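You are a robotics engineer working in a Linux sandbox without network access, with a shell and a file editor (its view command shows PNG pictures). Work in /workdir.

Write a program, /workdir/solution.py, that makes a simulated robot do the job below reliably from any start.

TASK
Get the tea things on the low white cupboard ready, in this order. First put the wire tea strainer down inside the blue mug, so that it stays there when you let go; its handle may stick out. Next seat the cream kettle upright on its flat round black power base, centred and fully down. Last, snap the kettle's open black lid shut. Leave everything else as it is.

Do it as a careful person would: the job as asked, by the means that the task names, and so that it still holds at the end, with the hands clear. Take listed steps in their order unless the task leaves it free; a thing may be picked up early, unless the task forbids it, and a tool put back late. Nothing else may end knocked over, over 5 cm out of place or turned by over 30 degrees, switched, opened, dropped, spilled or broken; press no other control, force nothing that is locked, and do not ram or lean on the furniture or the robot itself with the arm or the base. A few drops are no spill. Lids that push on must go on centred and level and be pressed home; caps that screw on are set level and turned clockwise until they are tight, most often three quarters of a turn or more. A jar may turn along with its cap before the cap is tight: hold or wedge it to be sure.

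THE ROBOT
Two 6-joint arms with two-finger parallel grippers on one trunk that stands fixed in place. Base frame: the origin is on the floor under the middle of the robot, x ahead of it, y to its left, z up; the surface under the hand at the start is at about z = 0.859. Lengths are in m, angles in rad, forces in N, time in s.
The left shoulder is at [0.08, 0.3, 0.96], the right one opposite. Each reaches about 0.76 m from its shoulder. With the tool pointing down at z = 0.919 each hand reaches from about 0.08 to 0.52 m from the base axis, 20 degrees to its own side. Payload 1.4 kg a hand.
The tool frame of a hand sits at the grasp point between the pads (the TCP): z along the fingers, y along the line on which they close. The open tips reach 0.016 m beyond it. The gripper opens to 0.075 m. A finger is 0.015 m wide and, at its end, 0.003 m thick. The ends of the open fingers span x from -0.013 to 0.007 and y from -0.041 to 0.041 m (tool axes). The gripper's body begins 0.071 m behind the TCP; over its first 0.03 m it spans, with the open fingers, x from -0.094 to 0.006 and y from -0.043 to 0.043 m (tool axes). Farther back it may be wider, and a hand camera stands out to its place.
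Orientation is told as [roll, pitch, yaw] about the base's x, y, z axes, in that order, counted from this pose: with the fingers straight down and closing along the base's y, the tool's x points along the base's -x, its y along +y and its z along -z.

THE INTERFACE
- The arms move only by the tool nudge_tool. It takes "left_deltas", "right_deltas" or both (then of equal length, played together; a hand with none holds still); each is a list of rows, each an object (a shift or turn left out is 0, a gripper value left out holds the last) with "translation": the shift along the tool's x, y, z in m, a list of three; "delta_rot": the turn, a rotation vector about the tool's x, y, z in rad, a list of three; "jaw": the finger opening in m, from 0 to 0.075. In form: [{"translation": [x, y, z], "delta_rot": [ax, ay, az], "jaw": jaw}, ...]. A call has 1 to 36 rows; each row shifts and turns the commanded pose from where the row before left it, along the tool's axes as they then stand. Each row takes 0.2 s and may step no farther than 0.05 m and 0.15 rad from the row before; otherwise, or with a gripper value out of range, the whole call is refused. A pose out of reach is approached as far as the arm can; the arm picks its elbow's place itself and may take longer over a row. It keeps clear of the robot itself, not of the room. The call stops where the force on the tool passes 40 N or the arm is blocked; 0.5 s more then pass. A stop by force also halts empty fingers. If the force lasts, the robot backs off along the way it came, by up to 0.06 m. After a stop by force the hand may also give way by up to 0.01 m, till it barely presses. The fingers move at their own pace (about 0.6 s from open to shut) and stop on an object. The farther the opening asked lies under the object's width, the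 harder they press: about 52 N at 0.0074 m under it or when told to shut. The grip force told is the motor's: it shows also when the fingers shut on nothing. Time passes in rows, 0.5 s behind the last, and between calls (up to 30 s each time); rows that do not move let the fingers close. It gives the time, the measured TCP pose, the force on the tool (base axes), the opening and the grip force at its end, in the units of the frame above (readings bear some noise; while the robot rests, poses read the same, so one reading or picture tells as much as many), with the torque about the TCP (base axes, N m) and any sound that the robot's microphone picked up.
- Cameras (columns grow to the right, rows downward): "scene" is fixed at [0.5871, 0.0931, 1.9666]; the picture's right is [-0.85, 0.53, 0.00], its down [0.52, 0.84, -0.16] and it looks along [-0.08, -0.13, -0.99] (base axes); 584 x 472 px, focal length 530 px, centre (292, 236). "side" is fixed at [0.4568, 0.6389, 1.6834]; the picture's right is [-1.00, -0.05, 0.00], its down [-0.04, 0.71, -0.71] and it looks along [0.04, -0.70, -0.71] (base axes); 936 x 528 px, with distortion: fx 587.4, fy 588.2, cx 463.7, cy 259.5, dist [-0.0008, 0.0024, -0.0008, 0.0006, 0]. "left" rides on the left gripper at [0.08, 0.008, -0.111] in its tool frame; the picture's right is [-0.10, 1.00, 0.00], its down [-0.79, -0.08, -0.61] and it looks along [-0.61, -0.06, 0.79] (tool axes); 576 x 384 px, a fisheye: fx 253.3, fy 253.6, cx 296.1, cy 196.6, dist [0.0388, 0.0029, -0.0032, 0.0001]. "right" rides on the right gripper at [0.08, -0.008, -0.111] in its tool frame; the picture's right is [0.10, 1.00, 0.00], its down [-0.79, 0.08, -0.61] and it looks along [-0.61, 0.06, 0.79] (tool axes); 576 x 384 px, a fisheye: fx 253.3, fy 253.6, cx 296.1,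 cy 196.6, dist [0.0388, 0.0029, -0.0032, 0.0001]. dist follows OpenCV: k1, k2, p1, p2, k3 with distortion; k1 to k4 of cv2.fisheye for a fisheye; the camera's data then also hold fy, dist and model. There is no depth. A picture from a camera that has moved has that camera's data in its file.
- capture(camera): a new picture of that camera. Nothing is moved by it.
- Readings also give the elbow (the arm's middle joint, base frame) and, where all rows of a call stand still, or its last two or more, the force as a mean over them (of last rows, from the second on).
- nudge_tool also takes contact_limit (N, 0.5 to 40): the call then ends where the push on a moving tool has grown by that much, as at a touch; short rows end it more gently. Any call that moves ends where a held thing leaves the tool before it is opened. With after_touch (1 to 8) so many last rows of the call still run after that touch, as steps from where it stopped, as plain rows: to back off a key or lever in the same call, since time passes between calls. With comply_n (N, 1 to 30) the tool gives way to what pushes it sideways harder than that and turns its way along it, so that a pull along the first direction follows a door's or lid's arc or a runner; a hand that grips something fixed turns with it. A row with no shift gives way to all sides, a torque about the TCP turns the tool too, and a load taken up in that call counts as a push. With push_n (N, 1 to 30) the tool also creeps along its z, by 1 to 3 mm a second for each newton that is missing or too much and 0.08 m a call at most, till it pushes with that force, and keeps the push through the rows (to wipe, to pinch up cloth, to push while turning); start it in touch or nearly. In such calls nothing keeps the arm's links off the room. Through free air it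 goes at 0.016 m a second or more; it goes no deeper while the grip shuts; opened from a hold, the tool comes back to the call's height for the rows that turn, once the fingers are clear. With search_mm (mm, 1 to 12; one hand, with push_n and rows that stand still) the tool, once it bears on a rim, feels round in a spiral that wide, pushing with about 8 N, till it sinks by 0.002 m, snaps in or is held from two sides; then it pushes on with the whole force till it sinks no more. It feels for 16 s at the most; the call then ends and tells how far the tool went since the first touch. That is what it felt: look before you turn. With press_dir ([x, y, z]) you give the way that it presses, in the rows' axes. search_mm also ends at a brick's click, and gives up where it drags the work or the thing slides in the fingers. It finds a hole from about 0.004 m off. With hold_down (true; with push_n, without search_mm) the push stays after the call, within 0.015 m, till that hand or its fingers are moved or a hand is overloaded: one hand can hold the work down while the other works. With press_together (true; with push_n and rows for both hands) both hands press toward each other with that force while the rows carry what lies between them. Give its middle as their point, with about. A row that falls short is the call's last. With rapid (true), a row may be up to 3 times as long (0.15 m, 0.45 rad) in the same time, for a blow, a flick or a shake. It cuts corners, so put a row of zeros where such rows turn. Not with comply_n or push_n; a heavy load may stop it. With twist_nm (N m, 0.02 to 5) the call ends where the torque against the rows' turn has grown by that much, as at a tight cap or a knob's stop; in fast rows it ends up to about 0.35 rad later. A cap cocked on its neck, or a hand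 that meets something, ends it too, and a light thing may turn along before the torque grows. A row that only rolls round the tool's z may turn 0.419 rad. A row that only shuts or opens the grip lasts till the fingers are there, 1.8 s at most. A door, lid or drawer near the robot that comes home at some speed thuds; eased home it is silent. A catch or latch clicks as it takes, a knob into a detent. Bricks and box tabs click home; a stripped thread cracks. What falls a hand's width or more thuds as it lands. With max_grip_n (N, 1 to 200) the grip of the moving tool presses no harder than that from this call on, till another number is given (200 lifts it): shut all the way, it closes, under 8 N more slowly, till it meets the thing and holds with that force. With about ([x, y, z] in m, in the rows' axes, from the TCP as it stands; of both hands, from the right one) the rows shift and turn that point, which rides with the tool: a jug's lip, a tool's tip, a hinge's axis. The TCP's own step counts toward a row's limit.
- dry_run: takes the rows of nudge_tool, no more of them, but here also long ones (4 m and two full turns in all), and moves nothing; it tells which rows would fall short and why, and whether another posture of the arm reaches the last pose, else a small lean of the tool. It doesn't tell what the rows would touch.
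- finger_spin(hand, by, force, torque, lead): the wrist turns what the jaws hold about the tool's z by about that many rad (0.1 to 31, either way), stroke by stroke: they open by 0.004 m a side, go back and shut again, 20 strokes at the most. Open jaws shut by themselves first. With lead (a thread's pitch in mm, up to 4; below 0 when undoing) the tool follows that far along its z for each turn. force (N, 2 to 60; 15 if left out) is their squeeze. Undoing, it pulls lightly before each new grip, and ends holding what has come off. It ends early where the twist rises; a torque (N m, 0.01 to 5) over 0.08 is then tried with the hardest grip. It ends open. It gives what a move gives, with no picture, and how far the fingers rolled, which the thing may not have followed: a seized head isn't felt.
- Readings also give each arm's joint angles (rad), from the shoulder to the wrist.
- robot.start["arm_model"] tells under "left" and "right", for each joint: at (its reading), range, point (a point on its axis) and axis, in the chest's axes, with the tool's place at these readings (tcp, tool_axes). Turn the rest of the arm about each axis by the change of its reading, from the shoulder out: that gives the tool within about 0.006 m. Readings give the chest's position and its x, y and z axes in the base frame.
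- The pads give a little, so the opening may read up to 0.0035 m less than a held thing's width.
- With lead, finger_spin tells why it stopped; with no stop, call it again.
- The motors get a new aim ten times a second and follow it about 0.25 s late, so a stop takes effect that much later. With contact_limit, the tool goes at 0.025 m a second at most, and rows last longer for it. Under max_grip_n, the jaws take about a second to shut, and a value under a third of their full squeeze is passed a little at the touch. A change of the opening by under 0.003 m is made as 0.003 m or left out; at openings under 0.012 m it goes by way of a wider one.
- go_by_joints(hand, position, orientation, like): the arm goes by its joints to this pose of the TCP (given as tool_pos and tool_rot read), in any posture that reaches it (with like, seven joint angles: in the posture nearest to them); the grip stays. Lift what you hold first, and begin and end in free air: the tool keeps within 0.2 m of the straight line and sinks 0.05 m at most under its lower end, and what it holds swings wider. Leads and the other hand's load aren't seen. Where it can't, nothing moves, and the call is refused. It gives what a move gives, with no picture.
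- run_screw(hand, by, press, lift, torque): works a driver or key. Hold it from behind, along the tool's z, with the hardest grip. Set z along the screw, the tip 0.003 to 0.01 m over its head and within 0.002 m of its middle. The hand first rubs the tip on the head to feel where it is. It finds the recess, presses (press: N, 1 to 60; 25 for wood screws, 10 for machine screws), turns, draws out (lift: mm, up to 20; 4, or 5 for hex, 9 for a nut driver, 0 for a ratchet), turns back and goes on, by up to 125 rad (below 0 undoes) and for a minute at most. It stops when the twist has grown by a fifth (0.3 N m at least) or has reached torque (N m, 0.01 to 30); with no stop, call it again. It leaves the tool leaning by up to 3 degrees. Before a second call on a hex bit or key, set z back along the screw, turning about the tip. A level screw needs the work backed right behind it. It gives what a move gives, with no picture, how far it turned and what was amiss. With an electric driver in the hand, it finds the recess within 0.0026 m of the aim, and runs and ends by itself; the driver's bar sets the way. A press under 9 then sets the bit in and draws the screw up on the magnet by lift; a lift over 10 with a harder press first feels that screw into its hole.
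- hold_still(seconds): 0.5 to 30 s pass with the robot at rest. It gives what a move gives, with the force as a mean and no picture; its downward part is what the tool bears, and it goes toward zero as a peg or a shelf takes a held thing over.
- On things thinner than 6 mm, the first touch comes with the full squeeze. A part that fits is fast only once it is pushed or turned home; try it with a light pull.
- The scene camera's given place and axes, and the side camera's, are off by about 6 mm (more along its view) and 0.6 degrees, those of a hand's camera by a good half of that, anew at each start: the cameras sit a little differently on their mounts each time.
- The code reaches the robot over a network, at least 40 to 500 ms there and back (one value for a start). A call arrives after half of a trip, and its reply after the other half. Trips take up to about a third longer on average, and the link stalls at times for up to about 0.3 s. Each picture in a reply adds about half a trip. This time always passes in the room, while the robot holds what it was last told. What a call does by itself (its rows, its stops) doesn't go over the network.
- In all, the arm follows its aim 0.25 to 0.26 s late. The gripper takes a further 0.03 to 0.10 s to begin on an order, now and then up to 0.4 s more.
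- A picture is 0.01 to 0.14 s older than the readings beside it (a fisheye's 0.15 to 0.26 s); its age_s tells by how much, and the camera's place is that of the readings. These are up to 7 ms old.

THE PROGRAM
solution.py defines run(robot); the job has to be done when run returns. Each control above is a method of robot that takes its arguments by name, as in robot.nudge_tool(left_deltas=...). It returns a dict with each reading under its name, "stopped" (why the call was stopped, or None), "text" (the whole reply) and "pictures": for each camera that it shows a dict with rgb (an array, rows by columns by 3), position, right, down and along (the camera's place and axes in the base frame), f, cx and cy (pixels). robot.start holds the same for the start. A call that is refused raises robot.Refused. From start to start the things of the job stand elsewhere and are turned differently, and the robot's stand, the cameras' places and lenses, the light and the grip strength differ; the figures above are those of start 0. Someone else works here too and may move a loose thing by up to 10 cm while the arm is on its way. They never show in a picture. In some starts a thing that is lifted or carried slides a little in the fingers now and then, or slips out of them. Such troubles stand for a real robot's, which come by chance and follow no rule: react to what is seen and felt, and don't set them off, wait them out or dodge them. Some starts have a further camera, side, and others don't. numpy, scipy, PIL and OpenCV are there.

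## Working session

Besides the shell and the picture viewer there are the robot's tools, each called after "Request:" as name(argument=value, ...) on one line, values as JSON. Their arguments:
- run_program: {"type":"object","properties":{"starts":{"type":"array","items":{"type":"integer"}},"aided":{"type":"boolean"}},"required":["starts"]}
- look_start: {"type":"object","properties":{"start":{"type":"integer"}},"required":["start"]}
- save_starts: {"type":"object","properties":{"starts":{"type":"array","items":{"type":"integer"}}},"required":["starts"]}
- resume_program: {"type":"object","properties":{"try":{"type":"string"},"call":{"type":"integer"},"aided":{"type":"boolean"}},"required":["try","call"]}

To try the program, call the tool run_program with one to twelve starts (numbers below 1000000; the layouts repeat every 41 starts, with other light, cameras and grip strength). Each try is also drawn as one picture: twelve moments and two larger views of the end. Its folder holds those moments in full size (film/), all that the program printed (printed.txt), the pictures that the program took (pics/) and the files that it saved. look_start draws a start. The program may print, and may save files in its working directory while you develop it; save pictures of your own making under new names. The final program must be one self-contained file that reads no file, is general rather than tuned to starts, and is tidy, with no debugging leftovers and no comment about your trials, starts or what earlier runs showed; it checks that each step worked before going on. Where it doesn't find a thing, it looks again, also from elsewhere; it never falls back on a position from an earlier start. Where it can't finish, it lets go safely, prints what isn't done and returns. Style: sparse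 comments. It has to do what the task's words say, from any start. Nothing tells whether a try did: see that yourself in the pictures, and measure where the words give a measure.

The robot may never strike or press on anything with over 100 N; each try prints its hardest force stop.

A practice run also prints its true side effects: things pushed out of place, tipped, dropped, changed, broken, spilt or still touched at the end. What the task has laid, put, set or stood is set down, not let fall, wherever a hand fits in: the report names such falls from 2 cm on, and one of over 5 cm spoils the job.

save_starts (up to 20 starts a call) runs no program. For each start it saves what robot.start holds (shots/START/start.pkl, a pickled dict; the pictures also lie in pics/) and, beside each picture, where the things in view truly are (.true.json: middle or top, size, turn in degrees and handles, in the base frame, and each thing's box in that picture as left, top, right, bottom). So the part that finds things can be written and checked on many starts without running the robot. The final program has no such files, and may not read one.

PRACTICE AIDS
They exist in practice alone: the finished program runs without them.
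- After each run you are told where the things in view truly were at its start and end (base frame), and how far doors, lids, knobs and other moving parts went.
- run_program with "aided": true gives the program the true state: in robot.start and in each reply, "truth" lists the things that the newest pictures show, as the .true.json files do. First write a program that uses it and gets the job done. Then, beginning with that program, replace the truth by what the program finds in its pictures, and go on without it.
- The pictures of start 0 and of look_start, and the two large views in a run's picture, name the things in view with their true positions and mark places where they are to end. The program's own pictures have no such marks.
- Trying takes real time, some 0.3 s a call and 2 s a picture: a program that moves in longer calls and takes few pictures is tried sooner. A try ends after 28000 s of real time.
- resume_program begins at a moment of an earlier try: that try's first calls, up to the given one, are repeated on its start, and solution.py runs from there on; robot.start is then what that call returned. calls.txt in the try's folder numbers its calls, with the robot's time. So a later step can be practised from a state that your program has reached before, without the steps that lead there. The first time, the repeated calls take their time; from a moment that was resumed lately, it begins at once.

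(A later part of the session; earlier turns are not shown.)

```bash
cd /workdir && cat src/d_picture.py src/e_sight.py
```

```text
# ---------------------------------------------------------------- pictures


class Picture:
    TURNS = 16

    def __init__(self, data):
        self.data = data
        self.fisheye = data.get("model") == "fisheye"
        axes = np.stack([data["right"], data["down"], data["along"]], 1)
        self.pose = pose(data["position"], Rotation.from_matrix(axes).as_matrix())
        rgb = data["rgb"].astype(np.float32)
        self.height, self.width = rgb.shape[:2]
        grey, soft = cv2.GaussianBlur(rgb.mean(2), (0, 0), 0.7), cv2.GaussianBlur(rgb, (0, 0), 0.9)
        self.grey = grey + 12
        self.light = np.log(self.grey)
        self.blue = (soft[..., 2] - soft[..., 0]) / (soft.mean(2) + 12)
        self.free = np.zeros(grey.shape, np.uint8)
        self.free[4:-4, 4:-4] = 1
        if self.fisheye:
            rows, columns = np.indices(grey.shape)
            self.free[np.hypot(columns - data["cx"], rows - data["cy"]) > 1.1 * data["f"]] = 0
        lit = (grey > np.percentile(grey, 45)) & (self.free > 0)
        grain = [1.48 * np.median(np.abs(a[:, 2:] - a[:, :-2])[lit[:, 1:-1]]) for a in (self.light, self.blue)]
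        self.scales = (max(0.2, 8 * grain[0]), max(0.12, 8 * grain[1]), max(0.035, 4 * grain[1]), max(0.05, 5 * grain[0]),
                       max(0.07, 5 * grain[0]))
        self.bright = np.percentile(self.light[self.free > 0], 85)
        self.maps = {}

    def pixels(self, points):
        d = self.data
        x, y, z = np.moveaxis(points, -1, 0)
        if self.fisheye:
            r = np.hypot(x, y) + 1e-9
            a = np.minimum(np.arctan2(r, z), 1.6)
            k = d["dist"]
            m = a * (1 + a**2 * (k[0] + a**2 * (k[1] + a**2 * (k[2] + a**2 * k[3])))) / r
        else:
            m = 1 / np.maximum(z, 1e-3)
        return np.stack([d["cx"] - 0.5 + d["f"] * x * m, d["cy"] - 0.5 + d.get("fy", d["f"]) * y * m], -1)

    def cell(self, uv):
        return (np.clip(np.rint(uv[..., 1]), 0, self.height - 1).astype(int),
                np.clip(np.rint(uv[..., 0]), 0, self.width - 1).astype(int))

    def cover(self, points, margin):
        """Leave out of account what lies behind the hull of these points."""
        mask = np.zeros_like(self.free)
        points = np.vstack([(points + p) / 2 for p in points])
        cv2.fillConvexPoly(mask, cv2.convexHull(self.pixels(points).astype(np.int32)), 1)
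        self.free &= 1 - cv2.dilate(mask, np.ones((2 * margin + 1,) * 2, np.uint8))

    def cover_balls(self, centres, radii):
        for centre, radius in zip(centres, radii):
            if centre[2] > 2 * radius:
                size = self.data["f"] * radius / (np.linalg.norm(centre) if self.fisheye else centre[2])
                cv2.circle(self.free, tuple(int(v) for v in self.pixels(centre)), int(size + 2), 0, -1)

    def dark_share(self, points):
        cells = self.cell(self.pixels(points))
        return np.mean(self.light[cells] < self.bright - 0.55)

    def project(self, T, table):
        """Pixels of an outline and its outward normals there."""
        points, axes = place(T, table[:, :3]), np.swapaxes(T[..., :3, :3], -1, -2)
        uv = self.pixels(points)
        normal = unit(self.pixels(points + 1e-3 * table[:, 3:6] @ axes) - uv)[..., ::-1] * [-1, 1]
        out = self.pixels(points + 1e-3 * table[:, 6:9] @ axes) - uv
        return uv, normal * np.where((normal * out).sum(-1) < 0, -1, 1)[..., None]

    def strength(self, kind, sample):
        """Edge strength, 1 for a clear edge; sample(layer, k) reads a layer k pixels outward."""
        if kind == WIRE:
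            a, b = sample(self.light, 1.8), sample(self.light, -1.8)
            value = np.abs(a + b - 2 * sample(self.light, 0)) - np.abs(a - b)
        elif kind in (DARK, STEP):
            value = 2 * (sample(self.grey, 1) - sample(self.grey, -1)) / (sample(self.grey, 2.5) + sample(self.grey, -2.5))
            value = value if kind == DARK else np.abs(value)
        else:
            value = (sample(self.blue, 1) - sample(self.blue, -1)) * (-1 if kind == BLUE else 1)
        return value / self.scales[kind]

    def edge_map(self, kind, spread):
        """For each direction, the strongest edge within about spread pixels."""
        if (kind, spread) not in self.maps:
            if spread:
                disc = cv2.getStructuringElement(cv2.MORPH_ELLIPSE, (2 * spread + 1,) * 2)
                stack = [cv2.GaussianBlur(cv2.dilate(m, disc), (0, 0), 0.6 * spread) for m in self.edge_map(kind, 0)]
            else:
                stack = []
                for dx, dy, _ in heading(np.arange(self.TURNS) * 2 * np.pi / self.TURNS):
                    def sample(layer, k, along=0.0):
                        M = np.float32([[1, 0, along * dy - k * dx], [0, 1, -along * dx - k * dy]])
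                        return cv2.warpAffine(layer, M, (self.width, self.height), borderMode=cv2.BORDER_REPLICATE)
                    value = self.strength(kind, sample)
                    value = np.minimum(sample(value, 0, 1.5), sample(value, 0, -1.5))
                    stack.append((np.clip(1.25 * value - 0.25, 0, 1) * 255 * self.free).astype(np.uint8))
            self.maps[kind, spread] = np.array(stack)
        return self.maps[kind, spread]

    def support(self, T, table, spread, unseen=0.25):
        """Mean edge strength along the outline for each of many poses in the camera's frame."""
        totals = []
        for batch in np.array_split(T, max(1, len(T) * len(table) // 200000)):
            uv, normal = self.project(batch, table)
            way = np.rint(np.arctan2(normal[..., 1], normal[..., 0]) * self.TURNS / (2 * np.pi)).astype(int) % self.TURNS
            rows, columns = self.cell(uv)
            value = np.zeros(way.shape)
            for kind in np.unique(table[:, 9]).astype(int):
                m = table[:, 9] == kind
                value[:, m] = self.edge_map(kind, spread)[way[:, m], rows[:, m], columns[:, m]] / 255
            totals.append(np.where(self.free[rows, columns], value, unseen).mean(1))
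        return np.concatenate(totals)

    def nearest_edges(self, uv, normal, kinds, reach):
        """Offset along each normal to the best edge within about reach pixels, and its clearness."""
        steps = np.arange(-reach - 1, reach + 1.01, 0.5)
        value = np.zeros((len(uv), len(steps)))
        for kind in np.unique(kinds).astype(int):
            m = kinds == kind

            def sample(layer, k):
                at = uv[m, None] + normal[m, None] * (steps + k)[:, None]
                return cv2.remap(layer, at.astype(np.float32), None, cv2.INTER_LINEAR, borderMode=cv2.BORDER_REPLICATE)
            value[m] = self.strength(kind, sample)
        peak = (value[:, 1:-1] >= value[:, 2:]) & (value[:, 1:-1] > value[:, :-2])
        merit = peak * np.sqrt(np.maximum(value[:, 1:-1], 0)) * np.exp(-0.5 * (steps[1:-1] / reach) ** 2)
        i, n = merit.argmax(1) + 1, np.arange(len(uv))
        left, top, right = value[n, i - 1], value[n, i], value[n, i + 1]
        offset = steps[i] + 0.25 * np.clip((right - left) / np.maximum(2 * top - left - right, 1e-6), -1, 1)
        return offset, np.clip(1.5 * top - 0.45, 0, 1) * (merit.max(1) > 0)


# ---------------------------------------------------------------- where everything is

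THINGS = ("kettle", "mug", "base", "strainer", "blender")
BLOCKS = ("scene", "left joints", "right joints", "left mount", "right mount", "wobble") + THINGS
BLOCK = {name: slice(6 * i, 6 * i + 6) for i, name in enumerate(BLOCKS)}
DOUBT = {"scene": [0.005, 0.005, 0.009, 0.008, 0.008, 0.008],
         "joints": [0.012, 0.03, 0.04, 0.045, 0.03, 0.05],
         "mount": [0.003, 0.003, 0.005, 0.005, 0.005, 0.005],
         "wobble": [0.0012, 0.0012, 0.0012, 0.004, 0.004, 0.004],
         "kettle": [0.008, 0.008, 0.0004, 0.002, 0.002, 0.08],
         "mug": [0.008, 0.008, 0.0004, 0.002, 0.002, 0.2],
         "base": [0.008, 0.008, 0.003, 0.025, 0.025, 0.001],
         "strainer": [0.008, 0.008, 0.002, 0.04, 0.02, 0.08],
         "blender": [0.012, 0.012, 0.0004, 0.002, 0.002, 0.004]}
LYING = pose([0, 0, 0.033], turn(-0.235 * Y_AXIS))
OVERTURNED = pose([0, 0, 0.003], turn(np.pi * X_AXIS))
SEARCH_X, SEARCH_Y = (0.28, 0.86), (-0.56, 0.46)


def small_pose(v):
    return pose(v[..., :3], turn(v[..., 3:]))


def pose_change(A, B):
    D = np.linalg.inv(A) @ B
    return np.concatenate([D[..., :3, 3], turn_of(D[..., :3, :3])], -1)


def yaw_of(T):
    return np.arctan2(T[1, 0], T[0, 0])


def tilt_of(T):
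    return np.arccos(np.clip(T[2, 2], -1, 1))


def strainer_in_mug(M, yaw, tilt, side):
    """Poses of the strainer, bowl down, just over the mug's floor; the handle leans along yaw."""
    c, s, side = np.cos(tilt)[..., None], np.sin(tilt)[..., None], np.asarray(side)[..., None]
    x, z = -UP * c - heading(yaw) * s, (UP * s - heading(yaw) * c) * side
    position = M[:3, 3] + UP * (MUG_FLOOR + 0.002 + 0.046 * c) - 0.002 * side * heading(yaw)
    return pose(position, np.stack([x, np.cross(z, x), z], -1))


def strainer_on_rim(M, yaw, tilt):
    """Poses of a strainer that has caught on the mug's rim."""
    c, s = np.cos(tilt)[..., None], np.sin(tilt)[..., None]
    x, z = -UP * c - heading(yaw) * s, UP * s - heading(yaw) * c
    rim = M[:3, 3] + UP * (MUG_HEIGHT + 0.002) + 0.036 * heading(yaw)
    return pose(rim + x * np.maximum(0.072 / s - 0.047, 0.034), np.stack([x, np.cross(z, x), z], -1))


def kettle_at_rest(flat, base):
    """How a kettle rests at these places: on the cupboard, on the base, or leaning off its rim."""
    away = (flat - base)[..., :3, 3] * [1, 1, 0]
    d = np.linalg.norm(away, axis=-1, keepdims=True)
    lean = np.arcsin(0.023 / np.maximum(d - 0.0115, 0.05)) * (d > 0.085) * (d < 0.166)
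    height = np.where(d > 0.085, 0.078 * np.sin(lean), np.where(d < 0.007, SEAT, 0.021))
    return pose(flat[..., :3, 3] + UP * height, turn(np.cross(UP, unit(away)) * lean) @ flat[..., :3, :3])


class Sight:
    """One Kalman filter over the cameras' mounts, the joints' offsets and the poses of the things."""

    def __init__(self):
        self.rng = np.random.default_rng(0)
        self.value = {name: np.zeros(6) if "joints" in name else np.eye(4) for name in BLOCKS if name not in THINGS}
        self.cov = np.diag(np.concatenate([DOUBT[name.split()[-1]] for name in BLOCKS]) ** 2)
        self.holder = {}
        self.joints, self.jaw = {}, {}
        self.lid = LID_OPEN

    def read(self, reply):
        for hand in SIDE:
            self.joints[hand] = inverse(hand, read_pose(reply, hand))[0]
            self.jaw[hand] = reply[hand + "_gripper_width"]

    def posture(self, hand):
        return self.joints[hand] + self.value[hand + " joints"]

    def tool(self, hand):
        return forward(hand, self.posture(hand))[0]

    def where(self, name):
        return self.tool(self.holder[name]) @ self.value[name] if name in self.holder else self.value[name]

    def loosen(self, name, doubt, pivot=(0, 0, 0)):
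        link = np.eye(6)
        link[:3, 3:] = np.cross(pivot, np.eye(3)).T
        self.cov[BLOCK[name], BLOCK[name]] += link @ np.diag(np.square(doubt)) @ link.T

    def put(self, name, T, doubt=None, holder=None):
        self.value[name] = T
        self.holder.pop(name, None)
        if holder:
            self.holder[name] = holder
        self.cov[BLOCK[name]], self.cov[:, BLOCK[name]] = 0, 0
        self.loosen(name, DOUBT[name] if doubt is None else doubt)

    def hand_over(self, name, holder, doubt):
        """From now on the thing rides with that hand, or with none."""
        T = self.where(name)
        self.put(name, np.linalg.inv(self.tool(holder)) @ T if holder else T, doubt, holder)

    def forget(self, name):
        self.value.pop(name, None)
        self.holder.pop(name, None)

    def state(self):
        return dict(self.value), self.cov.copy()

    def restore(self, state):
        self.value, self.cov = dict(state[0]), state[1].copy()

    def frames(self, camera, picture, x):
        """Poses of the camera, the tools and the things for changes x of the state."""
        def block(name):
            return self.value[name] @ small_pose(x[..., BLOCK[name]])

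        poses = {h: forward(h, self.posture(h) + x[..., BLOCK[h + " joints"]])[0] for h in SIDE}
        if camera in SIDE:
            poses[camera] = poses[camera] @ block("wobble")
            poses["camera"] = poses[camera] @ picture.pose @ block(camera + " mount")
        else:
            poses["camera"] = picture.pose @ block("scene")
        for name in THINGS:
            if name in self.value:
                poses[name] = poses[self.holder[name]] @ block(name) if name in self.holder else block(name)
        return poses

    def now(self, camera, picture):
        return self.frames(camera, picture, np.zeros(len(self.cov)))

    def prepare(self, camera, picture):
        """Ties a hand's picture to its tool and masks the robot."""
        if camera in SIDE:
            picture.pose = np.linalg.inv(forward(camera, self.joints[camera])[0]) @ picture.pose
        poses = self.now(camera, picture)
        seen_from = np.linalg.inv(poses["camera"])
        for hand in SIDE:
            if hand == camera:
                for hull in gripper_hulls(self.jaw[hand]):
                    picture.cover(place(seen_from @ poses[hand], hull), 4)
            else:
                centres, radii = robot_balls(hand, self.posture(hand), self.jaw[hand])
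                picture.cover_balls(place(seen_from, centres), radii + 0.002)

    def unhidden(self, picture, poses, points, name):
        """Which points on a thing the camera sees."""
        eye = poses["camera"][:3, 3]
        keep = picture.free[picture.cell(picture.pixels(place(np.linalg.inv(poses["camera"]), points)))] > 0
        far = np.linalg.norm(eye - points, axis=1, keepdims=True)
        rays = points[:, None] + ((eye - points) / far)[:, None] * np.minimum(np.arange(0.012, 0.42, 0.011), far)[..., None]
        for part in ("kettle", "kettle handle", "kettle lid", "mug", "blender") + ("strainer",) * ("strainer" in self.holder):
            owner = part.split()[0]
            if owner not in poses or (part == "kettle lid" and self.lid < 1) or (owner == name != "kettle"):
                continue
            gap = from_part(part, (rays - poses[owner][:3, 3]) @ poses[owner][:3, :3]).min(1)
            keep &= gap > (-0.007 if owner == name else 0.001)
        return keep

    def in_view(self, picture, poses, name):
        """The part of a thing's outline that nothing hides, and what share of it that is."""
        T = poses[name]
        on_base = "base" in poses and np.linalg.norm((T - poses["base"])[:2, 3]) < 0.012
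        table = outline(name, spot(np.linalg.inv(T), poses["camera"][:3, 3]), self.lid, on_base)
        keep = self.unhidden(picture, poses, place(T, table[:, :3]), name)
        return table[keep], keep.mean()

    def agreement(self, picture, poses, name):
        """Share of the visible outline that lies on edges, and the share that is visible."""
        table, share = self.in_view(picture, poses, name)
        if len(table) < 8:
            return 0.0, 0.0
        uv, normal = picture.project(np.linalg.inv(poses["camera"]) @ poses[name], table)
        offset, clear = picture.nearest_edges(uv, normal, table[:, 9], 2)
        return float(np.mean(clear * (np.abs(offset) < (1.8 if picture.fisheye else 1.2)))), share

    def rough_fit(self, camera, picture, names):
        """The change of state that brings the outlines near to the edges, by sampling."""
        poses = self.now(camera, picture)
        tables = {name: self.in_view(picture, poses, name)[0] for name in names}
        tables = {name: table[::1 + len(table) // 70] for name, table in tables.items() if len(table) >= 8}
        values, vectors = np.linalg.eigh(self.cov)
        root = vectors * np.sqrt(np.maximum(values, 0))
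        best = np.zeros((1, len(root)))
        for width, spread, count in ((1.2, 6, 1500), (0.5, 4, 900), (0.25, 2, 700), (0.12, 1, 500)) if tables else ():
            draws = best[self.rng.integers(len(best), size=count)] + width * self.rng.normal(size=(count, len(root))) @ root.T
            draws = np.vstack([best, draws, np.zeros(len(root))])
            poses = self.frames(camera, picture, draws)
            seen_from = np.linalg.inv(poses["camera"])
            merit = sum(len(t) * picture.support(seen_from @ poses[name], t, spread) for name, t in tables.items())
            best = draws[np.argsort(-merit)[:8]]
        return best[0]

    def fit(self, camera, picture, names, x):
        """Iterated Kalman update from the change x; gives the new change and covariance."""
        n = len(x)
        prior = np.linalg.inv(self.cov + 1e-12 * np.eye(n))
        information = prior
        for reach in (5, 4, 3, 3, 2, 2) if picture.fisheye else (3, 3, 2, 2, 1.5):
            probes = self.frames(camera, picture, x + 1e-5 * np.vstack([np.zeros(n), np.eye(n)]))
            poses = {name: T[0] for name, T in probes.items()}
            information, pull = prior.copy(), -prior @ x
            for name in names:
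                table = self.in_view(picture, poses, name)[0]
                if len(table) < 8:
                    continue
                seen = np.linalg.inv(probes["camera"]) @ probes[name]
                link = pose_change(seen[0], seen[1:]).T / 1e-5
                uv, normal = picture.project(seen[0], table)
                offset, clear = picture.nearest_edges(uv, normal, table[:, 9], reach)
                weight = clear / (1 + (2.5 * offset / reach) ** 2)
                nudged = picture.pixels(place(seen[0] @ small_pose(1e-5 * np.eye(6)), table[:, :3]))
                J = ((nudged - uv) * normal).sum(-1).T / 1e-5
                H = J.T @ (J * weight[:, None])
                # The shapes are known to about half a millimetre, however many points agree.
                trust = np.linalg.inv(np.eye(6) + H @ np.diag(np.square([4e-4] * 3 + [3e-3] * 3)))
                information += link.T @ trust @ H @ link
                pull += link.T @ trust @ J.T @ (weight * offset)
            x = x + np.linalg.solve(information, pull)
        cov = np.linalg.inv(information)
        return x, (cov + cov.T) / 2

    def best_fit(self, camera, picture, names):
        fits = []
        for start in (np.zeros(len(self.cov)), self.rough_fit(camera, picture, names)):
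            x, cov = self.fit(camera, picture, names, start)
            poses = self.frames(camera, picture, x)
            verdict = {name: self.agreement(picture, poses, name) for name in names}
            surprise = x @ np.linalg.solve(self.cov + 1e-12 * np.eye(len(x)), x)
            fits.append((sum(good * share for good, share in verdict.values()) - 0.002 * surprise, x, cov, verdict))
        return max(fits, key=lambda f: f[0])[1:]

    def update(self, camera, picture, names, lid_may_drop=False):
        """Takes in a picture; tells for each thing how well it agrees and how much of it is in view."""
        names = [name for name in names if name in self.value]
        best = self.best_fit(camera, picture, names)
        if lid_may_drop and "kettle" in names and best[2]["kettle"][0] < 0.72:
            lid, self.lid = self.lid, LID_AJAR if self.lid > 0.5 else LID_OPEN
            flipped = self.best_fit(camera, picture, names)
            if flipped[2]["kettle"][0] > max(best[2]["kettle"][0] + 0.1, 0.55):
                best = flipped
            else:
                self.lid = lid
        x, self.cov, verdict = best
        self.apply(x)
        return verdict

    def apply(self, x):
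        for name in self.value:
            change = x[BLOCK[name]]
            self.value[name] = self.value[name] + change if "joints" in name else self.value[name] @ small_pose(change)
        self.put("wobble", np.eye(4))

    def ground_base(self):
        """Takes in that the base lies flat on the cupboard or, if it clearly leans, touches it with its edge."""
        T = self.value["base"] @ small_pose(1e-5 * np.eye(7, 6))
        if tilt_of(T[-1]) < 0.025:
            errors = np.stack([T[:, 2, 3] - TABLE, 0.15 * T[:, 0, 2], 0.15 * T[:, 1, 2]])
        else:
            errors = (T[:, 2, 3] - TABLE - 0.089 * np.hypot(T[:, 0, 2], T[:, 1, 2]))[None]
        H = np.zeros((len(errors), len(self.cov)))
        H[:, BLOCK["base"]] = (errors[:, :6] - errors[:, 6:]) / 1e-5
        gain = self.cov @ H.T @ np.linalg.inv(H @ self.cov @ H.T + 3e-4**2 * np.eye(len(H)))
        self.apply(-gain @ errors[:, 6])
        self.cov -= gain @ H @ self.cov

    def lid_is_up(self, camera, picture):
        poses = self.now(camera, picture)
        K = np.linalg.inv(poses["camera"]) @ poses["kettle"]
        return picture.support(K[None], lid_outline(np.linalg.inv(K)[:3, 3], LID_OPEN), 1, 0.5)[0] > 0.5

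    def merit(self, picture, poses, name, T):
        table, share = self.in_view(picture, {**poses, name: T}, name)
        if len(table) < 8:
            return 0.25
        seen = np.linalg.inv(poses["camera"]) @ T
        good = (self.agreement(picture, {**poses, name: T}, name)[0] + picture.support(seen[None], table, 2)[0]) / 2
        if name == "base" or (name == "blender" and not picture.fisheye):
            good *= 0.4 + 0.6 * picture.dark_share(place(seen, circle(0.05, SEAT if name == "base" else 0.356)[0]))
        return good * share + 0.25 * (1 - share)

    def polish(self, picture, poses, name, lie, flat, spin):
        """Shifts and turns a thing on the cupboard until its outline lies best."""
        seen_from = np.linalg.inv(poses["camera"])
        for width, spread in ((1.0, 2), (0.4, 1), (0.15, 1)):
            table = self.in_view(picture, {**poses, name: lie(flat)}, name)[0]
            if len(table) < 8:
                break
            d = self.rng.normal(size=(200, 3)) * width * [0.005, 0.005, spin]
            draws = pose(flat[:3, 3] + d * [1, 1, 0], turn(d[:, 2:] * UP) @ flat[:3, :3])
            flat = draws[picture.support(seen_from @ lie(draws), table, spread).argmax()]
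        return lie(flat)

    def find_mug_handle(self, picture, poses, T):
        eye, seen_from = poses["camera"][:3, 3], np.linalg.inv(poses["camera"])
        draws = T @ pose(np.zeros(3), turn(np.arange(-np.pi, np.pi, 0.07)[:, None] * UP))
        merits = []
        for draw in draws:
            table = mug_handle_outline(spot(np.linalg.inv(draw), eye))
            merits.append(len(table) and len(table) * (picture.support((seen_from @ draw)[None], table, 1, 0.35)[0] - 0.35))
        return draws[np.argmax(merits)]

    def search(self, camera, picture, name, lie):
        """Merit and pose of the best place for a thing; lie turns places on the cupboard into its poses."""
        poses = self.now(camera, picture)
        seen_from, eye = np.linalg.inv(poses["camera"]), poses["camera"][:3, 3]
        turns = [0.0] if name in ("base", "blender") else np.arange(-np.pi, np.pi, np.pi / (6 if name == "mug" else 18))
        step, cell = 0.008, 0.2 if len(turns) > 1 else 0.064
        found = []
        for x0 in np.arange(*SEARCH_X, cell):
            for y0 in np.arange(*SEARCH_Y, cell):
                grid = np.mgrid[x0:min(x0 + cell, SEARCH_X[1]):step, y0:min(y0 + cell, SEARCH_Y[1]):step, 0:1].reshape(3, -1).T
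                for yaw in turns:
                    flats = shifted(standing(0, 0, yaw), grid)
                    table = outline(name, spot(np.linalg.inv(lie(standing(*grid.mean(0)[:2], yaw))), eye), self.lid)
                    if name == "blender":
                        table = table[table[:, 9] == DARK]
                    merit = picture.support(seen_from @ lie(flats), table[::1 + len(table) // 45], 3)
                    found.append((merit.max(), flats[merit.argmax()]))
        found.sort(key=lambda f: -f[0])
        best, tried = (0.0, None), []
        for _, flat in found:
            if any(np.abs(pose_change(flat, other) / ([0.03] * 3 + [0.5] * 3)).max() < 1 for other in tried):
                continue
            tried.append(flat)
            T = self.polish(picture, poses, name, lie, flat, 0.09 * (len(turns) > 1))
            best = max(best, (self.merit(picture, poses, name, T), T), key=lambda b: b[0])
            if len(tried) >= 10:
                break
        if name == "mug" and best[1] is not None:
            T = self.find_mug_handle(picture, poses, best[1])
            best = self.merit(picture, poses, name, T), T
        return best

    def search_kettle(self, camera, picture):
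        """As search, for a kettle that may stand on its base and whose lid may have dropped."""
        found = []
        for self.lid in (LID_OPEN, LID_AJAR):
            found.append((*self.search(camera, picture, "kettle", lambda T: kettle_at_rest(T, self.value["base"])), self.lid))
        merit, T, self.lid = max(found, key=lambda f: f[0])
        return merit, T

    def search_at_mug(self, camera, picture, on_rim):
        """Merit and pose of the best place for the strainer on the mug's rim, or else leaning in the mug."""
        poses, yaws = self.now(camera, picture), np.arange(-np.pi, np.pi, 0.05)
        if on_rim:
            draws = strainer_on_rim(self.value["mug"], *combinations(yaws, np.arange(1.2, 1.7, 0.06)))
        else:
            draws = strainer_in_mug(self.value["mug"], *combinations(yaws, np.arange(0.42, 0.63, 0.04), 1))
        handle = np.vstack(strainer_outline(UP)[1:])
        merits = picture.support(np.linalg.inv(poses["camera"]) @ draws, handle[handle[:, 0] < -0.06], 1)
        return merits.max(), draws[merits.argmax()]

    def search_strainer(self, camera, picture):
        """As search, for a strainer that may have turned over or may have caught on the mug's rim."""
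        if camera == "scene" and self.mesh_in_mug(picture):
            return self.search_at_mug(camera, picture, True)
        return max((self.search(camera, picture, "strainer", lambda T: T @ lie) for lie in (LYING, OVERTURNED)), key=lambda f: f[0])

    def mesh_in_mug(self, picture):
        """Whether the mesh's speckle fills the mug's mouth in the view from above; None if that is hidden."""
        poses = self.now("scene", picture)
        mouth = place(poses["mug"], np.vstack([circle(r, 0.09, int(3000 * r))[0] for r in np.arange(0.004, 0.029, 0.003)]))
        mouth = mouth[self.unhidden(picture, poses, mouth, "mug")]
        if len(mouth) < 150:
            return None
        speckle = np.abs(picture.light - cv2.GaussianBlur(picture.light, (0, 0), 1.5))
        return np.percentile(speckle[picture.cell(picture.pixels(place(np.linalg.inv(poses["camera"]), mouth)))], 40) > 0.024
```

```bash
cd /workdir && cat src/f_body.py src/g_look.py src/k_job.py
```

```text
# ---------------------------------------------------------------- moving

STIFFNESS = np.array([80.0, 80.0, 80.0, 10.0, 10.0, 10.0])
SLACK = np.array([0.0025, 0.007, 0.006, 0.005, 0.005, 0.005])
SLACK_PER_NEWTON = np.array([0.0001, 0.0011, 0.0005, 0.0007, 0.0, 0.0])
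OPEN = 0.075
HOME = {hand: pose([0.3, 0.42 * side, 1.12], tool_axes(0.3 * side, 0.9)) for hand, side in SIDE.items()}


class Trouble(Exception):
    pass


class Lost(Trouble):
    """Something isn't as expected, and a new look may put that right."""


def other(hand):
    return "left" if hand == "right" else "right"


def sag(hand, q, point):
    """How far each joint gives for a newton that hangs at a point of the tool."""
    heights = spot(forward(hand, q[..., None, :] + 1e-4 * np.eye(7, 6))[0], point)[..., 2]
    return (heights[..., :6] - heights[..., 6:]) / 1e-4 / STIFFNESS


class Arms:
    """Moves the arms to true poses, allowing for the offsets, the sag and the friction of the joints."""

    def __init__(self, robot):
        self.robot, self.sight, self.room = robot, Sight(), Room()
        self.rng = np.random.default_rng(1)
        self.aim = {hand: read_pose(robot.start, hand) for hand in SIDE}
        self.way = {hand: np.zeros(6) for hand in SIDE}
        self.load = dict.fromkeys(SIDE)
        self.clicks = 0
        self.take(robot.start)

    def take(self, reply):
        self.reply = reply
        self.clicks += "heard: click" in reply.get("text", "")
        self.sight.read(reply)

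    def tool(self, hand):
        return self.sight.tool(hand)

    def lag(self, hand):
        return inverse(hand, self.aim[hand])[0] - self.sight.joints[hand]

    def command(self, hand, q):
        """Sets the joints' aim outright. Unlike rows, this allows the wide lag of a loaded arm."""
        T = forward(hand, np.clip(q, Q_LOW + 0.005, Q_HIGH - 0.005))[0]
        angles = Rotation.from_matrix(T[:3, :3] @ FINGERS_DOWN).as_euler("xyz")
        self.take(self.robot.go_by_joints(hand=hand, position=T[:3, 3].tolist(), orientation=angles.tolist(),
                                          like=list(self.reply[hand + "_joint angles"])))
        self.aim[hand], self.way[hand] = T, np.zeros(6)
        return self.reply["stopped"]

    def follow(self, hand, postures, jaw=None, step=0.03, angle=0.1, **options):
        """Goes through the postures; tells why it stopped early, if it did."""
        sight = self.sight
        before = q = sight.joints[hand]
        way = self.way[hand]
        lag = np.clip(self.lag(hand) - SLACK * way, -0.03, 0.03)
        aims = []
        for wanted in postures - sight.value[hand + " joints"]:
            way = np.where(np.abs(wanted - q) > 7e-4, np.sign(wanted - q), way)
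            aims.append(np.clip(wanted + lag + SLACK * way, Q_LOW, Q_HIGH))
            q = wanted
        poses, path = forward(hand, np.array(aims))[0], [self.aim[hand]]
        for i, T in enumerate(poses):
            if i + 1 == len(poses) or len(between(path[-1], poses[i + 1], step, angle)) > 1:
                path += list(between(path[-1], T, step, angle))
        rows = rows_along(path[0], path[1:])
        if jaw is not None:
            rows[0]["jaw"] = jaw
        for i in range(0, len(rows), 36):
            self.take(self.robot.nudge_tool(**{hand + "_deltas": rows[i:i + 36]}, **options))
            stopped = self.reply["stopped"] or ("out of reach" in self.reply["text"] and "out of reach")
            if stopped:
                self.command(hand, sight.joints[hand])
                return stopped
        stuck = (np.abs(sight.joints[hand] - before) < 4e-4) & (np.abs(q - before) > 7e-4)
        self.aim[hand], self.way[hand] = path[-1], np.where(stuck, 0.4 * way, way)
        return None

    def slide(self, hand, *poses, step=0.015, angle=0.06, **options):
        poses = [self.tool(hand), *poses]
        postures, margin = inverse(hand, np.concatenate([between(A, B, 0.01, 0.05) for A, B in zip(poses, poses[1:])]))
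        if margin.min() < -0.1:
            raise Lost(f"the {hand} hand can't go straight to {poses[-1][:3, 3].round(3)}")
        return self.follow(hand, postures, step=step, angle=angle, **options)

    def settle(self, hand, T, within=0.001, point=(0, 0, 0), tries=4):
        """Goes until a point that rides with the tool is where the pose T puts it; tells how far it is off."""
        for attempt in range(tries + 1):
            now = self.tool(hand)
            miss = np.linalg.norm(spot(now, point) - spot(T, point))
            there = miss < within and np.linalg.norm(pose_change(now, T)[3:]) < 0.01 + 4 * within
            if there or attempt == tries or self.slide(hand, T):
                return miss

    def grip(self, hand, jaw, **options):
        self.take(self.robot.nudge_tool(**{hand + "_deltas": [{"jaw": jaw}]}, **options))
        return self.sight.jaw[hand]

    def furnish(self, hand):
        """Brings the room up to date for moves of this hand."""
        sight, room = self.sight, self.room
        room.things = {name: sight.where(name) for name in THINGS if name in sight.value and sight.holder.get(name) != hand}
        if "blender" in room.things:
            room.front, room.wall = room.things["blender"][0, 3] + np.array([CUPBOARD_FRONT, CUPBOARD_BACK])
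        room.bars = []
        return room

    def ease(self, hand, poses, jaw, room_wanted=0.02, **contacts):
        """For many tool poses: 1 with room to spare round the arm and in its joints, 0 with none."""
        q, margin = inverse(hand, poses)
        offset = self.sight.value[hand + " joints"]
        margin = np.minimum(margin + 0.05, np.minimum(q - offset - Q_LOW, Q_HIGH - q + offset).min(-1))
        result = np.minimum(np.minimum(margin / 0.2, (q[..., 2] - offset[2] - Q_LOW[2]) / 0.4), 1)
        reached = result > 0
        gap = self.room.clearance(hand, q[reached], jaw, **contacts)
        result[reached] = np.minimum(result[reached], gap / room_wanted)
        return result

    def travel(self, hand, T, jaw=None, want=0.03, step=0.04, angle=0.13):
        room, width = self.furnish(hand), max(self.sight.jaw[hand], jaw or 0)
        tool, (shoulder, elbow, knuckle, wrist, _) = forward(other(hand), self.sight.posture(other(hand)))
        room.bars = [(shoulder, elbow, 0.05), (elbow, knuckle, 0.05), (wrist, tool[:3, 3], 0.1)]
        goal, margin = inverse(hand, T)
        for room_wanted in (want, 0.5 * want) if margin > -0.05 else ():
            path = find_way(lambda q: room.clearance(hand, q, width, self.load[hand]),
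                            self.sight.posture(hand), goal, self.rng, room_wanted)
            if path is not None:
                stopped = self.follow(hand, path, jaw, step, angle)
                if stopped:
                    raise Lost(f"the {hand} hand was stopped: {stopped}")
                return
        raise Lost(f"no free way for the {hand} hand")

    def go_home(self, hand):
        if np.linalg.norm(pose_change(self.tool(hand), HOME[hand])[:3]) > 0.04:
            self.travel(hand, HOME[hand])
# ---------------------------------------------------------------- looking

AGREES = {"kettle": 0.42, "mug": 0.28, "base": 0.5, "strainer": 0.5, "blender": 0.45}
FOUND = {"kettle": 0.42, "mug": 0.38, "base": 0.42, "strainer": 0.55, "blender": 0.33}
LOOKOUTS = (("right", pose([0.34, -0.2, 1.14], tool_axes(0.0, 0.55))), ("left", pose([0.34, 0.2, 1.14], tool_axes(-0.2, 0.55))))


class Watcher(Arms):
    def __init__(self, robot):
        super().__init__(robot)
        self.verdict, self.last = {}, {}
        self.doubted, self.handled, self.watched = set(THINGS), set(), set(THINGS)
        self.fitted = dict.fromkeys(SIDE, np.zeros(6))

    def picture(self, camera):
        sight = self.sight
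        if camera in SIDE:
            self.take(self.robot.hold_still(seconds=0.5))
            # The joints' offsets change with the posture.
            change = np.abs(sight.joints[camera] - self.fitted[camera]).max()
            sight.loosen(camera + " joints", min(change, 1.0) * np.array([0.004, 0.01, 0.012, 0.015, 0.012, 0.012]))
            self.fitted[camera] = sight.joints[camera]
        picture = Picture(self.robot.capture(camera=camera)["pictures"][camera])
        sight.prepare(camera, picture)
        self.last[camera] = picture
        return picture

    def take_in(self, camera, picture):
        """Fits what is known to a picture. What isn't where it was is marked as doubted."""
        sight = self.sight
        for name in THINGS:
            if name not in sight.holder:
                sight.loosen(name, [0.0005, 0.0005, 0, 0, 0, 0.003])
        before, names, widened = sight.state(), [name for name in THINGS if name in self.watched - self.doubted], set()
        while True:
            self.verdict = sight.update(camera, picture, names, "kettle" in self.handled)
            odd = set()
            for name, (good, share) in self.verdict.items():
                least = 0.72 if name == "kettle" and sight.holder.get(name) == camera else AGREES[name]
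                if good < (least + 0.1 * (name not in widened)) * np.interp(share, [0.08, 0.3], [0, 1]):
                    odd.add(name)
            if not odd:
                return
            names = [name for name in names if name not in odd & widened]
            self.doubted |= {name for name in odd & widened if sight.holder.get(name, camera) == camera}
            widened |= odd
            sight.restore(before)
            for name in widened.intersection(names):
                sight.loosen(name, [0.008, 0.008, 0.008, 0.05, 0.2, 0.05] if name in sight.holder else DOUBT[name])

    def look(self, camera, *needed):
        self.take_in(camera, self.picture(camera))
        for name in needed:
            if name in self.doubted:
                raise Lost(f"the {name} isn't where it was")

    def vantage(self, hand, near, *names):
        """A free pose close to near from which the hand's camera sees these things well."""
        sight, picture = self.sight, self.last[hand]
        self.furnish(hand)
        poses, best = sight.now(hand, picture), (-9.0, near)
        for width in (1.0, 0.5, 0.25):
            d = self.rng.normal(size=(400, 6)) * self.rng.uniform(0.3, 1.3, (400, 1)) * width
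            draws = pose(best[1][:3, 3] + 0.08 * d[:, :3], best[1][:3, :3] @ turn(0.45 * d[:, 3:]))
            for T in draws[self.ease(hand, draws, sight.jaw[hand], 0.03, load=self.load[hand]) > 0.8][:60]:
                move = T @ np.linalg.inv(poses[hand])
                there = {name: move @ P if name == "camera" or sight.holder.get(name) == hand else P for name, P in poses.items()}
                merit = min(2 * min(sight.in_view(picture, there, name)[1], 0.85)
                            - np.linalg.norm((there["camera"] - there[name])[:3, 3]) for name in names)
                merit -= 0.25 * np.linalg.norm(inverse(hand, T)[0] - inverse(hand, near)[0])
                best = max(best, (merit, T), key=lambda b: b[0])
        return best[1]

    def seek(self, camera):
        """Searches a new picture for all that is doubted."""
        sight, picture = self.sight, self.picture(camera)
        self.take_in(camera, picture)
        for name in ("kettle", "blender", "base", "mug", "strainer"):
            if name not in self.doubted & self.watched or name in sight.holder:
                continue
            doubt = np.array(DOUBT[name])
            if name in self.handled:
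                merit, T = (sight.search_kettle if name == "kettle" else sight.search_strainer)(camera, picture)
                doubt = np.maximum(doubt, [0, 0, 0.003, 0.04, 0.04, 0])
            else:
                merit, T = sight.search(camera, picture, name, lambda T: T @ LYING if name == "strainer" else T)
            if merit > FOUND[name]:
                sight.put(name, T, doubt)
                self.doubted.discard(name)
        self.take_in(camera, picture)

    def find(self, *needed):
        """Makes sure of these things: from above, then with the arms out of the way, then from nearer by."""
        for attempt in range(3 + len(LOOKOUTS)):
            if not self.doubted.intersection(needed):
                return
            camera = "scene"
            if attempt == 1:
                for hand in SIDE:
                    if self.load[hand] is None:
                        self.go_home(hand)
            elif 2 <= attempt < 2 + len(LOOKOUTS):
                camera, lookout = LOOKOUTS[attempt - 2]
                if self.load[camera] is not None:
                    continue
                self.travel(camera, lookout)
            self.seek(camera)
            if camera in SIDE:
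                self.go_home(camera)
        if self.doubted.intersection(needed):
            raise Lost(f"can't find the {' or the '.join(self.doubted.intersection(needed))}")
# ---------------------------------------------------------------- the whole job


class Job(LidJob):
    def get_ready(self):
        self.seek("scene")
        for hand in SIDE:
            self.slide(hand, shifted(self.tool(hand), 0.07 * UP), step=0.03)
            self.go_home(hand)
        self.seek("scene")

    def stand_clear(self):
        for hand in SIDE:
            self.go_home(hand)
        self.seek("scene")
```

```bash
cd /workdir && cat src/h_strainer.py
```

```text
# ---------------------------------------------------------------- the strainer

PINCH_JAW, NEAR_JAW = 0.04, 0.026
OVER_MUG = 0.12
STRAINER_BALLS = np.array([(0, 0, -0.004, 0.035), (0.04, 0, 0, 0.009), (-0.05, 0, 0, 0.009),
                           (-0.11, 0, 0, 0.009), (-0.133, 0, 0, 0.009)])


def balls_in_tool(held, balls):
    return np.hstack([place(held, balls[:, :3]), balls[:, 3:]])


def over(T, height):
    return shifted(backed(T, height / 2), UP * height / 2)


def pinch(S, along, dip, cant, roll, jaw=PINCH_JAW):
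    """Tool poses that pinch the handle's wires, and the strainer's pose in the tool once the pads have squared it."""
    along, dip, cant, roll = np.broadcast_arrays(along, dip, cant, roll)
    lean = turn(cant[..., None] * S[:3, 0])
    wires = S[:3, 3] - along[..., None] * S[:3, 0]
    T = pose(wires, lean @ tool_axes(yaw_of(S), dip, roll))
    tips = [(x, y, 0.016) for x in (0.005, -0.008) for y in (-jaw / 2, jaw / 2)]
    height = np.maximum(wires[..., 2] - 0.01 - 0.01 * np.abs(cant), TABLE - 0.002)
    T = backed(T, ((height - place(T, tips)[..., 2].min(-1)) / -T[..., 2, 2])[..., None])
    return T, np.linalg.inv(T) @ pose(S[:3, 3], lean @ S[:3, :3])


class StrainerJob(Watcher):
    def plan_dip(self, hand, held):
        """Merit and pose of the best way into the mug for the strainer as it is held."""
        yaw, tilt = combinations(np.arange(-1.6, 1.61, 0.1), np.arange(0.05, 0.56, 0.1))
        side = -np.sign(held[2, 2])
        down = strainer_in_mug(self.sight.where("mug"), yaw, tilt, side) @ np.linalg.inv(held)
        merit = self.ease(hand, down, 0.035, touch=("mug",), skip=("strainer",))
        for T in (shifted(down, OVER_MUG * UP), shifted(backed(down, 0.07), 0.03 * UP)):
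            merit[merit > 0] = np.minimum(merit[merit > 0], self.ease(hand, T[merit > 0], 0.035, skip=("strainer",)))
        merit += 0.1 - 0.3 * np.abs(tilt - 0.4) - 0.05 * np.abs(inverse(hand, down)[0][:, 4:]).sum(1)
        i = merit.argmax()
        return merit[i], (yaw[i], tilt[i], side)

    def rate_pinches(self, hand, tools):
        merit = self.ease(hand, tools, PINCH_JAW, 0.015, touch=("table",), skip=("strainer",))
        return np.minimum(merit, self.ease(hand, over(tools, 0.05), PINCH_JAW, 0.015, skip=("strainer",)))

    def pinches(self, S, hand, rolls):
        """The free pinches with their merits, best first."""
        ways = np.array(combinations([0.07, 0.082, 0.094], np.arange(0.85, 2.45, 0.15), [0, -0.17, 0.17, -0.34, 0.34], rolls)).T
        self.furnish(hand)
        merit = self.rate_pinches(hand, pinch(S, *ways.T)[0])
        along, dip, cant, _ = ways.T
        merit -= 4 * np.abs(along - 0.08) + 0.2 * np.abs(dip - 1.5) + np.abs(cant) * (0.8 + 50 * (along - 0.07)) + 0.1 * (hand == "left")
        return [(merit[i], ways[i]) for i in np.argsort(-merit) if merit[i] > -0.2]

    def plan_pick(self, S):
        """Merit, hand and way of the best pinch that also goes into the mug, with the camera over the bowl."""
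        best = (-1.0, None, None)
        for hand in ("right", "left"):
            for merit, way in self.pinches(S, hand, [np.pi]):
                if merit > best[0]:
                    best = max(best, (min(merit, self.plan_dip(hand, pinch(S, *way)[1])[0]), hand, way), key=lambda b: b[0])
        return best

    def plan_lay(self, hand, held):
        """Merit and tool pose for laying the held strainer down where it is easy to take up again."""
        room, blender = self.furnish(hand), self.sight.where("blender")[:3, 3]
        draws = self.rng.uniform([blender[0] - 0.17, blender[1], -np.pi], [blender[0], blender[1] + 0.55, np.pi], (1200, 3))
        lie = LYING if held[2, 2] < 0 else OVERTURNED
        S = pose(np.c_[draws[:, :2], np.full(len(draws), TABLE)], turn(draws[:, 2:] * UP)) @ lie
        balls = place(S, STRAINER_BALLS[:, :3])
        clear = (room.distance(balls, ("table", "strainer")) - STRAINER_BALLS[:, 3]).min(1) > 0.02
        S = S[clear & (balls[..., 0].min(1) > room.front + 0.03)]
        tools = shifted(S @ np.linalg.inv(held), 0.002 * UP)
        merit, best = self.rate_pinches(hand, tools), (-1.0, None)
        for i in np.argsort(-merit + 0.1 * np.abs(inverse(hand, tools)[0] - self.sight.posture(hand)).max(1))[:60]:
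            if merit[i] > best[0] and best[0] < 0.8:
                best = max(best, (min(merit[i], self.plan_pick(S[i])[0]), tools[i]), key=lambda b: b[0])
        return best

    def pick_strainer(self, hand, way):
        sight = self.sight

        def tool_at(height):
            return over(pinch(sight.where("strainer"), *way)[0], height)

        self.travel(hand, tool_at(0.05), PINCH_JAW)
        self.look(hand, "strainer")
        self.settle(hand, tool_at(0.022), 0.002)
        self.look(hand, "strainer")
        self.settle(hand, tool_at(0.0), 0.0015, tries=3)
        self.handled.add("strainer")
        T, held = pinch(sight.where("strainer"), *way, NEAR_JAW)
        if way[2]:
            # Leaning fingers reach lower once they are nearly shut.
            self.grip(hand, NEAR_JAW)
            self.settle(hand, T, 0.001, tries=2)
        self.grip(hand, 0.0)
        sight.put("strainer", held, [0.003, 0.001, 0.002, 0.05, 0.05, 0.03], hand)
        self.load[hand] = balls_in_tool(held, STRAINER_BALLS)
        on_rim = self.tool(hand)[2, 3] > TABLE + 0.06
        self.slide(hand, shifted(self.tool(hand), 0.055 * UP) if on_rim else over(self.tool(hand), 0.04))
        self.check_strainer(hand)

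    def check_strainer(self, hand, *needed):
        sight = self.sight
        if sight.jaw[hand] < 0.006:
            self.doubted.add("strainer")
            raise Lost("the strainer isn't in the fingers")
        sight.loosen("strainer", [0.001, 0.0005, 0.0005, 0.01, 0.03, 0.01], np.linalg.inv(sight.value["strainer"])[:3, 3])
        self.look(hand, "strainer", *needed)
        self.load[hand] = balls_in_tool(sight.value["strainer"], STRAINER_BALLS)

    def lay_strainer(self, hand):
        T = self.plan_lay(hand, self.sight.value["strainer"])[1]
        if T is None:
            raise Trouble("there is no place to lay the strainer down")
        self.travel(hand, over(T, 0.04))
        self.settle(hand, T, 0.002, tries=2)
        self.let_go(hand, "strainer", PINCH_JAW)
        self.slide(hand, over(self.tool(hand), 0.06))
        self.doubted.add("strainer")

    def dip_strainer(self, hand):
        """Lowers the held strainer into the mug and lets go; False if it is held the wrong way for that."""
        sight = self.sight
        self.furnish(hand)
        merit, way = self.plan_dip(hand, sight.value["strainer"])
        if merit < 0.1:
            return False

        def tool_at(height):
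            return shifted(strainer_in_mug(sight.where("mug"), *way), UP * height) @ np.linalg.inv(sight.value["strainer"])

        self.travel(hand, self.vantage(hand, tool_at(OVER_MUG), "mug"))
        self.check_strainer(hand, "mug")
        self.furnish(hand)
        merit, way = self.plan_dip(hand, sight.value["strainer"])
        if merit < 0:
            return False
        self.travel(hand, tool_at(OVER_MUG))
        self.check_strainer(hand, "mug")
        ring = sight.value["strainer"][:3, 3]
        for height, within, tries in ((0.095, 0.001, 4), (0.06, 0.0015, 2), (0.03, 0.002, 1), (0.0, 0.002, 2)):
            miss = self.settle(hand, tool_at(height), within, ring, tries)
            if miss > 0.012:
                break
        if miss > 0.012 and height > 0:
            self.slide(hand, tool_at(OVER_MUG))
            self.doubted.add("mug")
            raise Lost("the strainer didn't go into the mug")
        self.let_go(hand, "strainer", 0.035)
        sight.loosen("strainer", [0.002, 0.002, 0.002, 0.1, 0.15, 0.1])
        self.slide(hand, shifted(backed(self.tool(hand), 0.07), 0.03 * UP))
        self.look(hand)
        return True

    def let_go(self, hand, name, jaw):
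        if name in self.sight.holder:
            self.sight.hand_over(name, None, [0.003, 0.003, 0.003, 0.02, 0.02, 0.02])
        self.load[hand] = None
        self.grip(hand, jaw)

    def strainer_is_in(self):
        """The mesh has to show in the mug's mouth, and no handle may lie across the rim."""
        sight = self.sight
        x, y, z = spot(np.linalg.inv(sight.where("mug")), sight.where("strainer")[:3, 3])
        seen_in = "strainer" not in self.doubted and np.hypot(x, y) < 0.02 and z < 0.075
        for hand in SIDE:
            self.go_home(hand)
        self.find("mug")
        self.look("scene")
        mesh = sight.mesh_in_mug(self.last["scene"])
        if mesh is None:
            return seen_in
        if not mesh:
            return False
        if seen_in:
            return True
        sight.put("strainer", sight.search_at_mug("scene", self.last["scene"], False)[1])
        self.doubted.add("strainer")
        return sight.search_at_mug("scene", self.last["scene"], True)[0] < FOUND["strainer"]

    def choose_pinch(self):
        """A pinch that leads into the mug, or else one by which the strainer can be laid down elsewhere."""
        S = self.sight.where("strainer")
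        merit, hand, way = self.plan_pick(S)
        for either in SIDE if merit < 0.35 else ():
            for plain, plain_way in self.pinches(S, either, [0, np.pi])[:1]:
                if plain - 0.3 > merit:
                    merit, hand, way = plain - 0.3, either, plain_way
        if hand is None:
            raise Trouble("the strainer is out of reach")
        return hand, way

    def put_strainer_in_mug(self):
        sight = self.sight
        for _ in range(14):
            hand = sight.holder.get("strainer")
            try:
                if hand and sight.jaw[hand] < 0.006:
                    self.let_go(hand, "strainer", PINCH_JAW)
                    self.doubted.add("strainer")
                    self.slide(hand, over(self.tool(hand), 0.03))
                elif hand:
                    self.find("mug")
                    if "strainer" in self.doubted or not self.dip_strainer(hand):
                        self.lay_strainer(hand)
                elif "strainer" in self.handled and self.strainer_is_in():
                    self.watched.discard("strainer")
                    self.doubted.discard("strainer")
                    return
                else:
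                    self.find(*THINGS)
                    hand, way = self.choose_pinch()
                    self.go_home(other(hand))
                    self.pick_strainer(hand, way)
            except Lost as reason:
                print(f"Trying again: {reason}.")
        raise Trouble("the strainer isn't in the mug")
```

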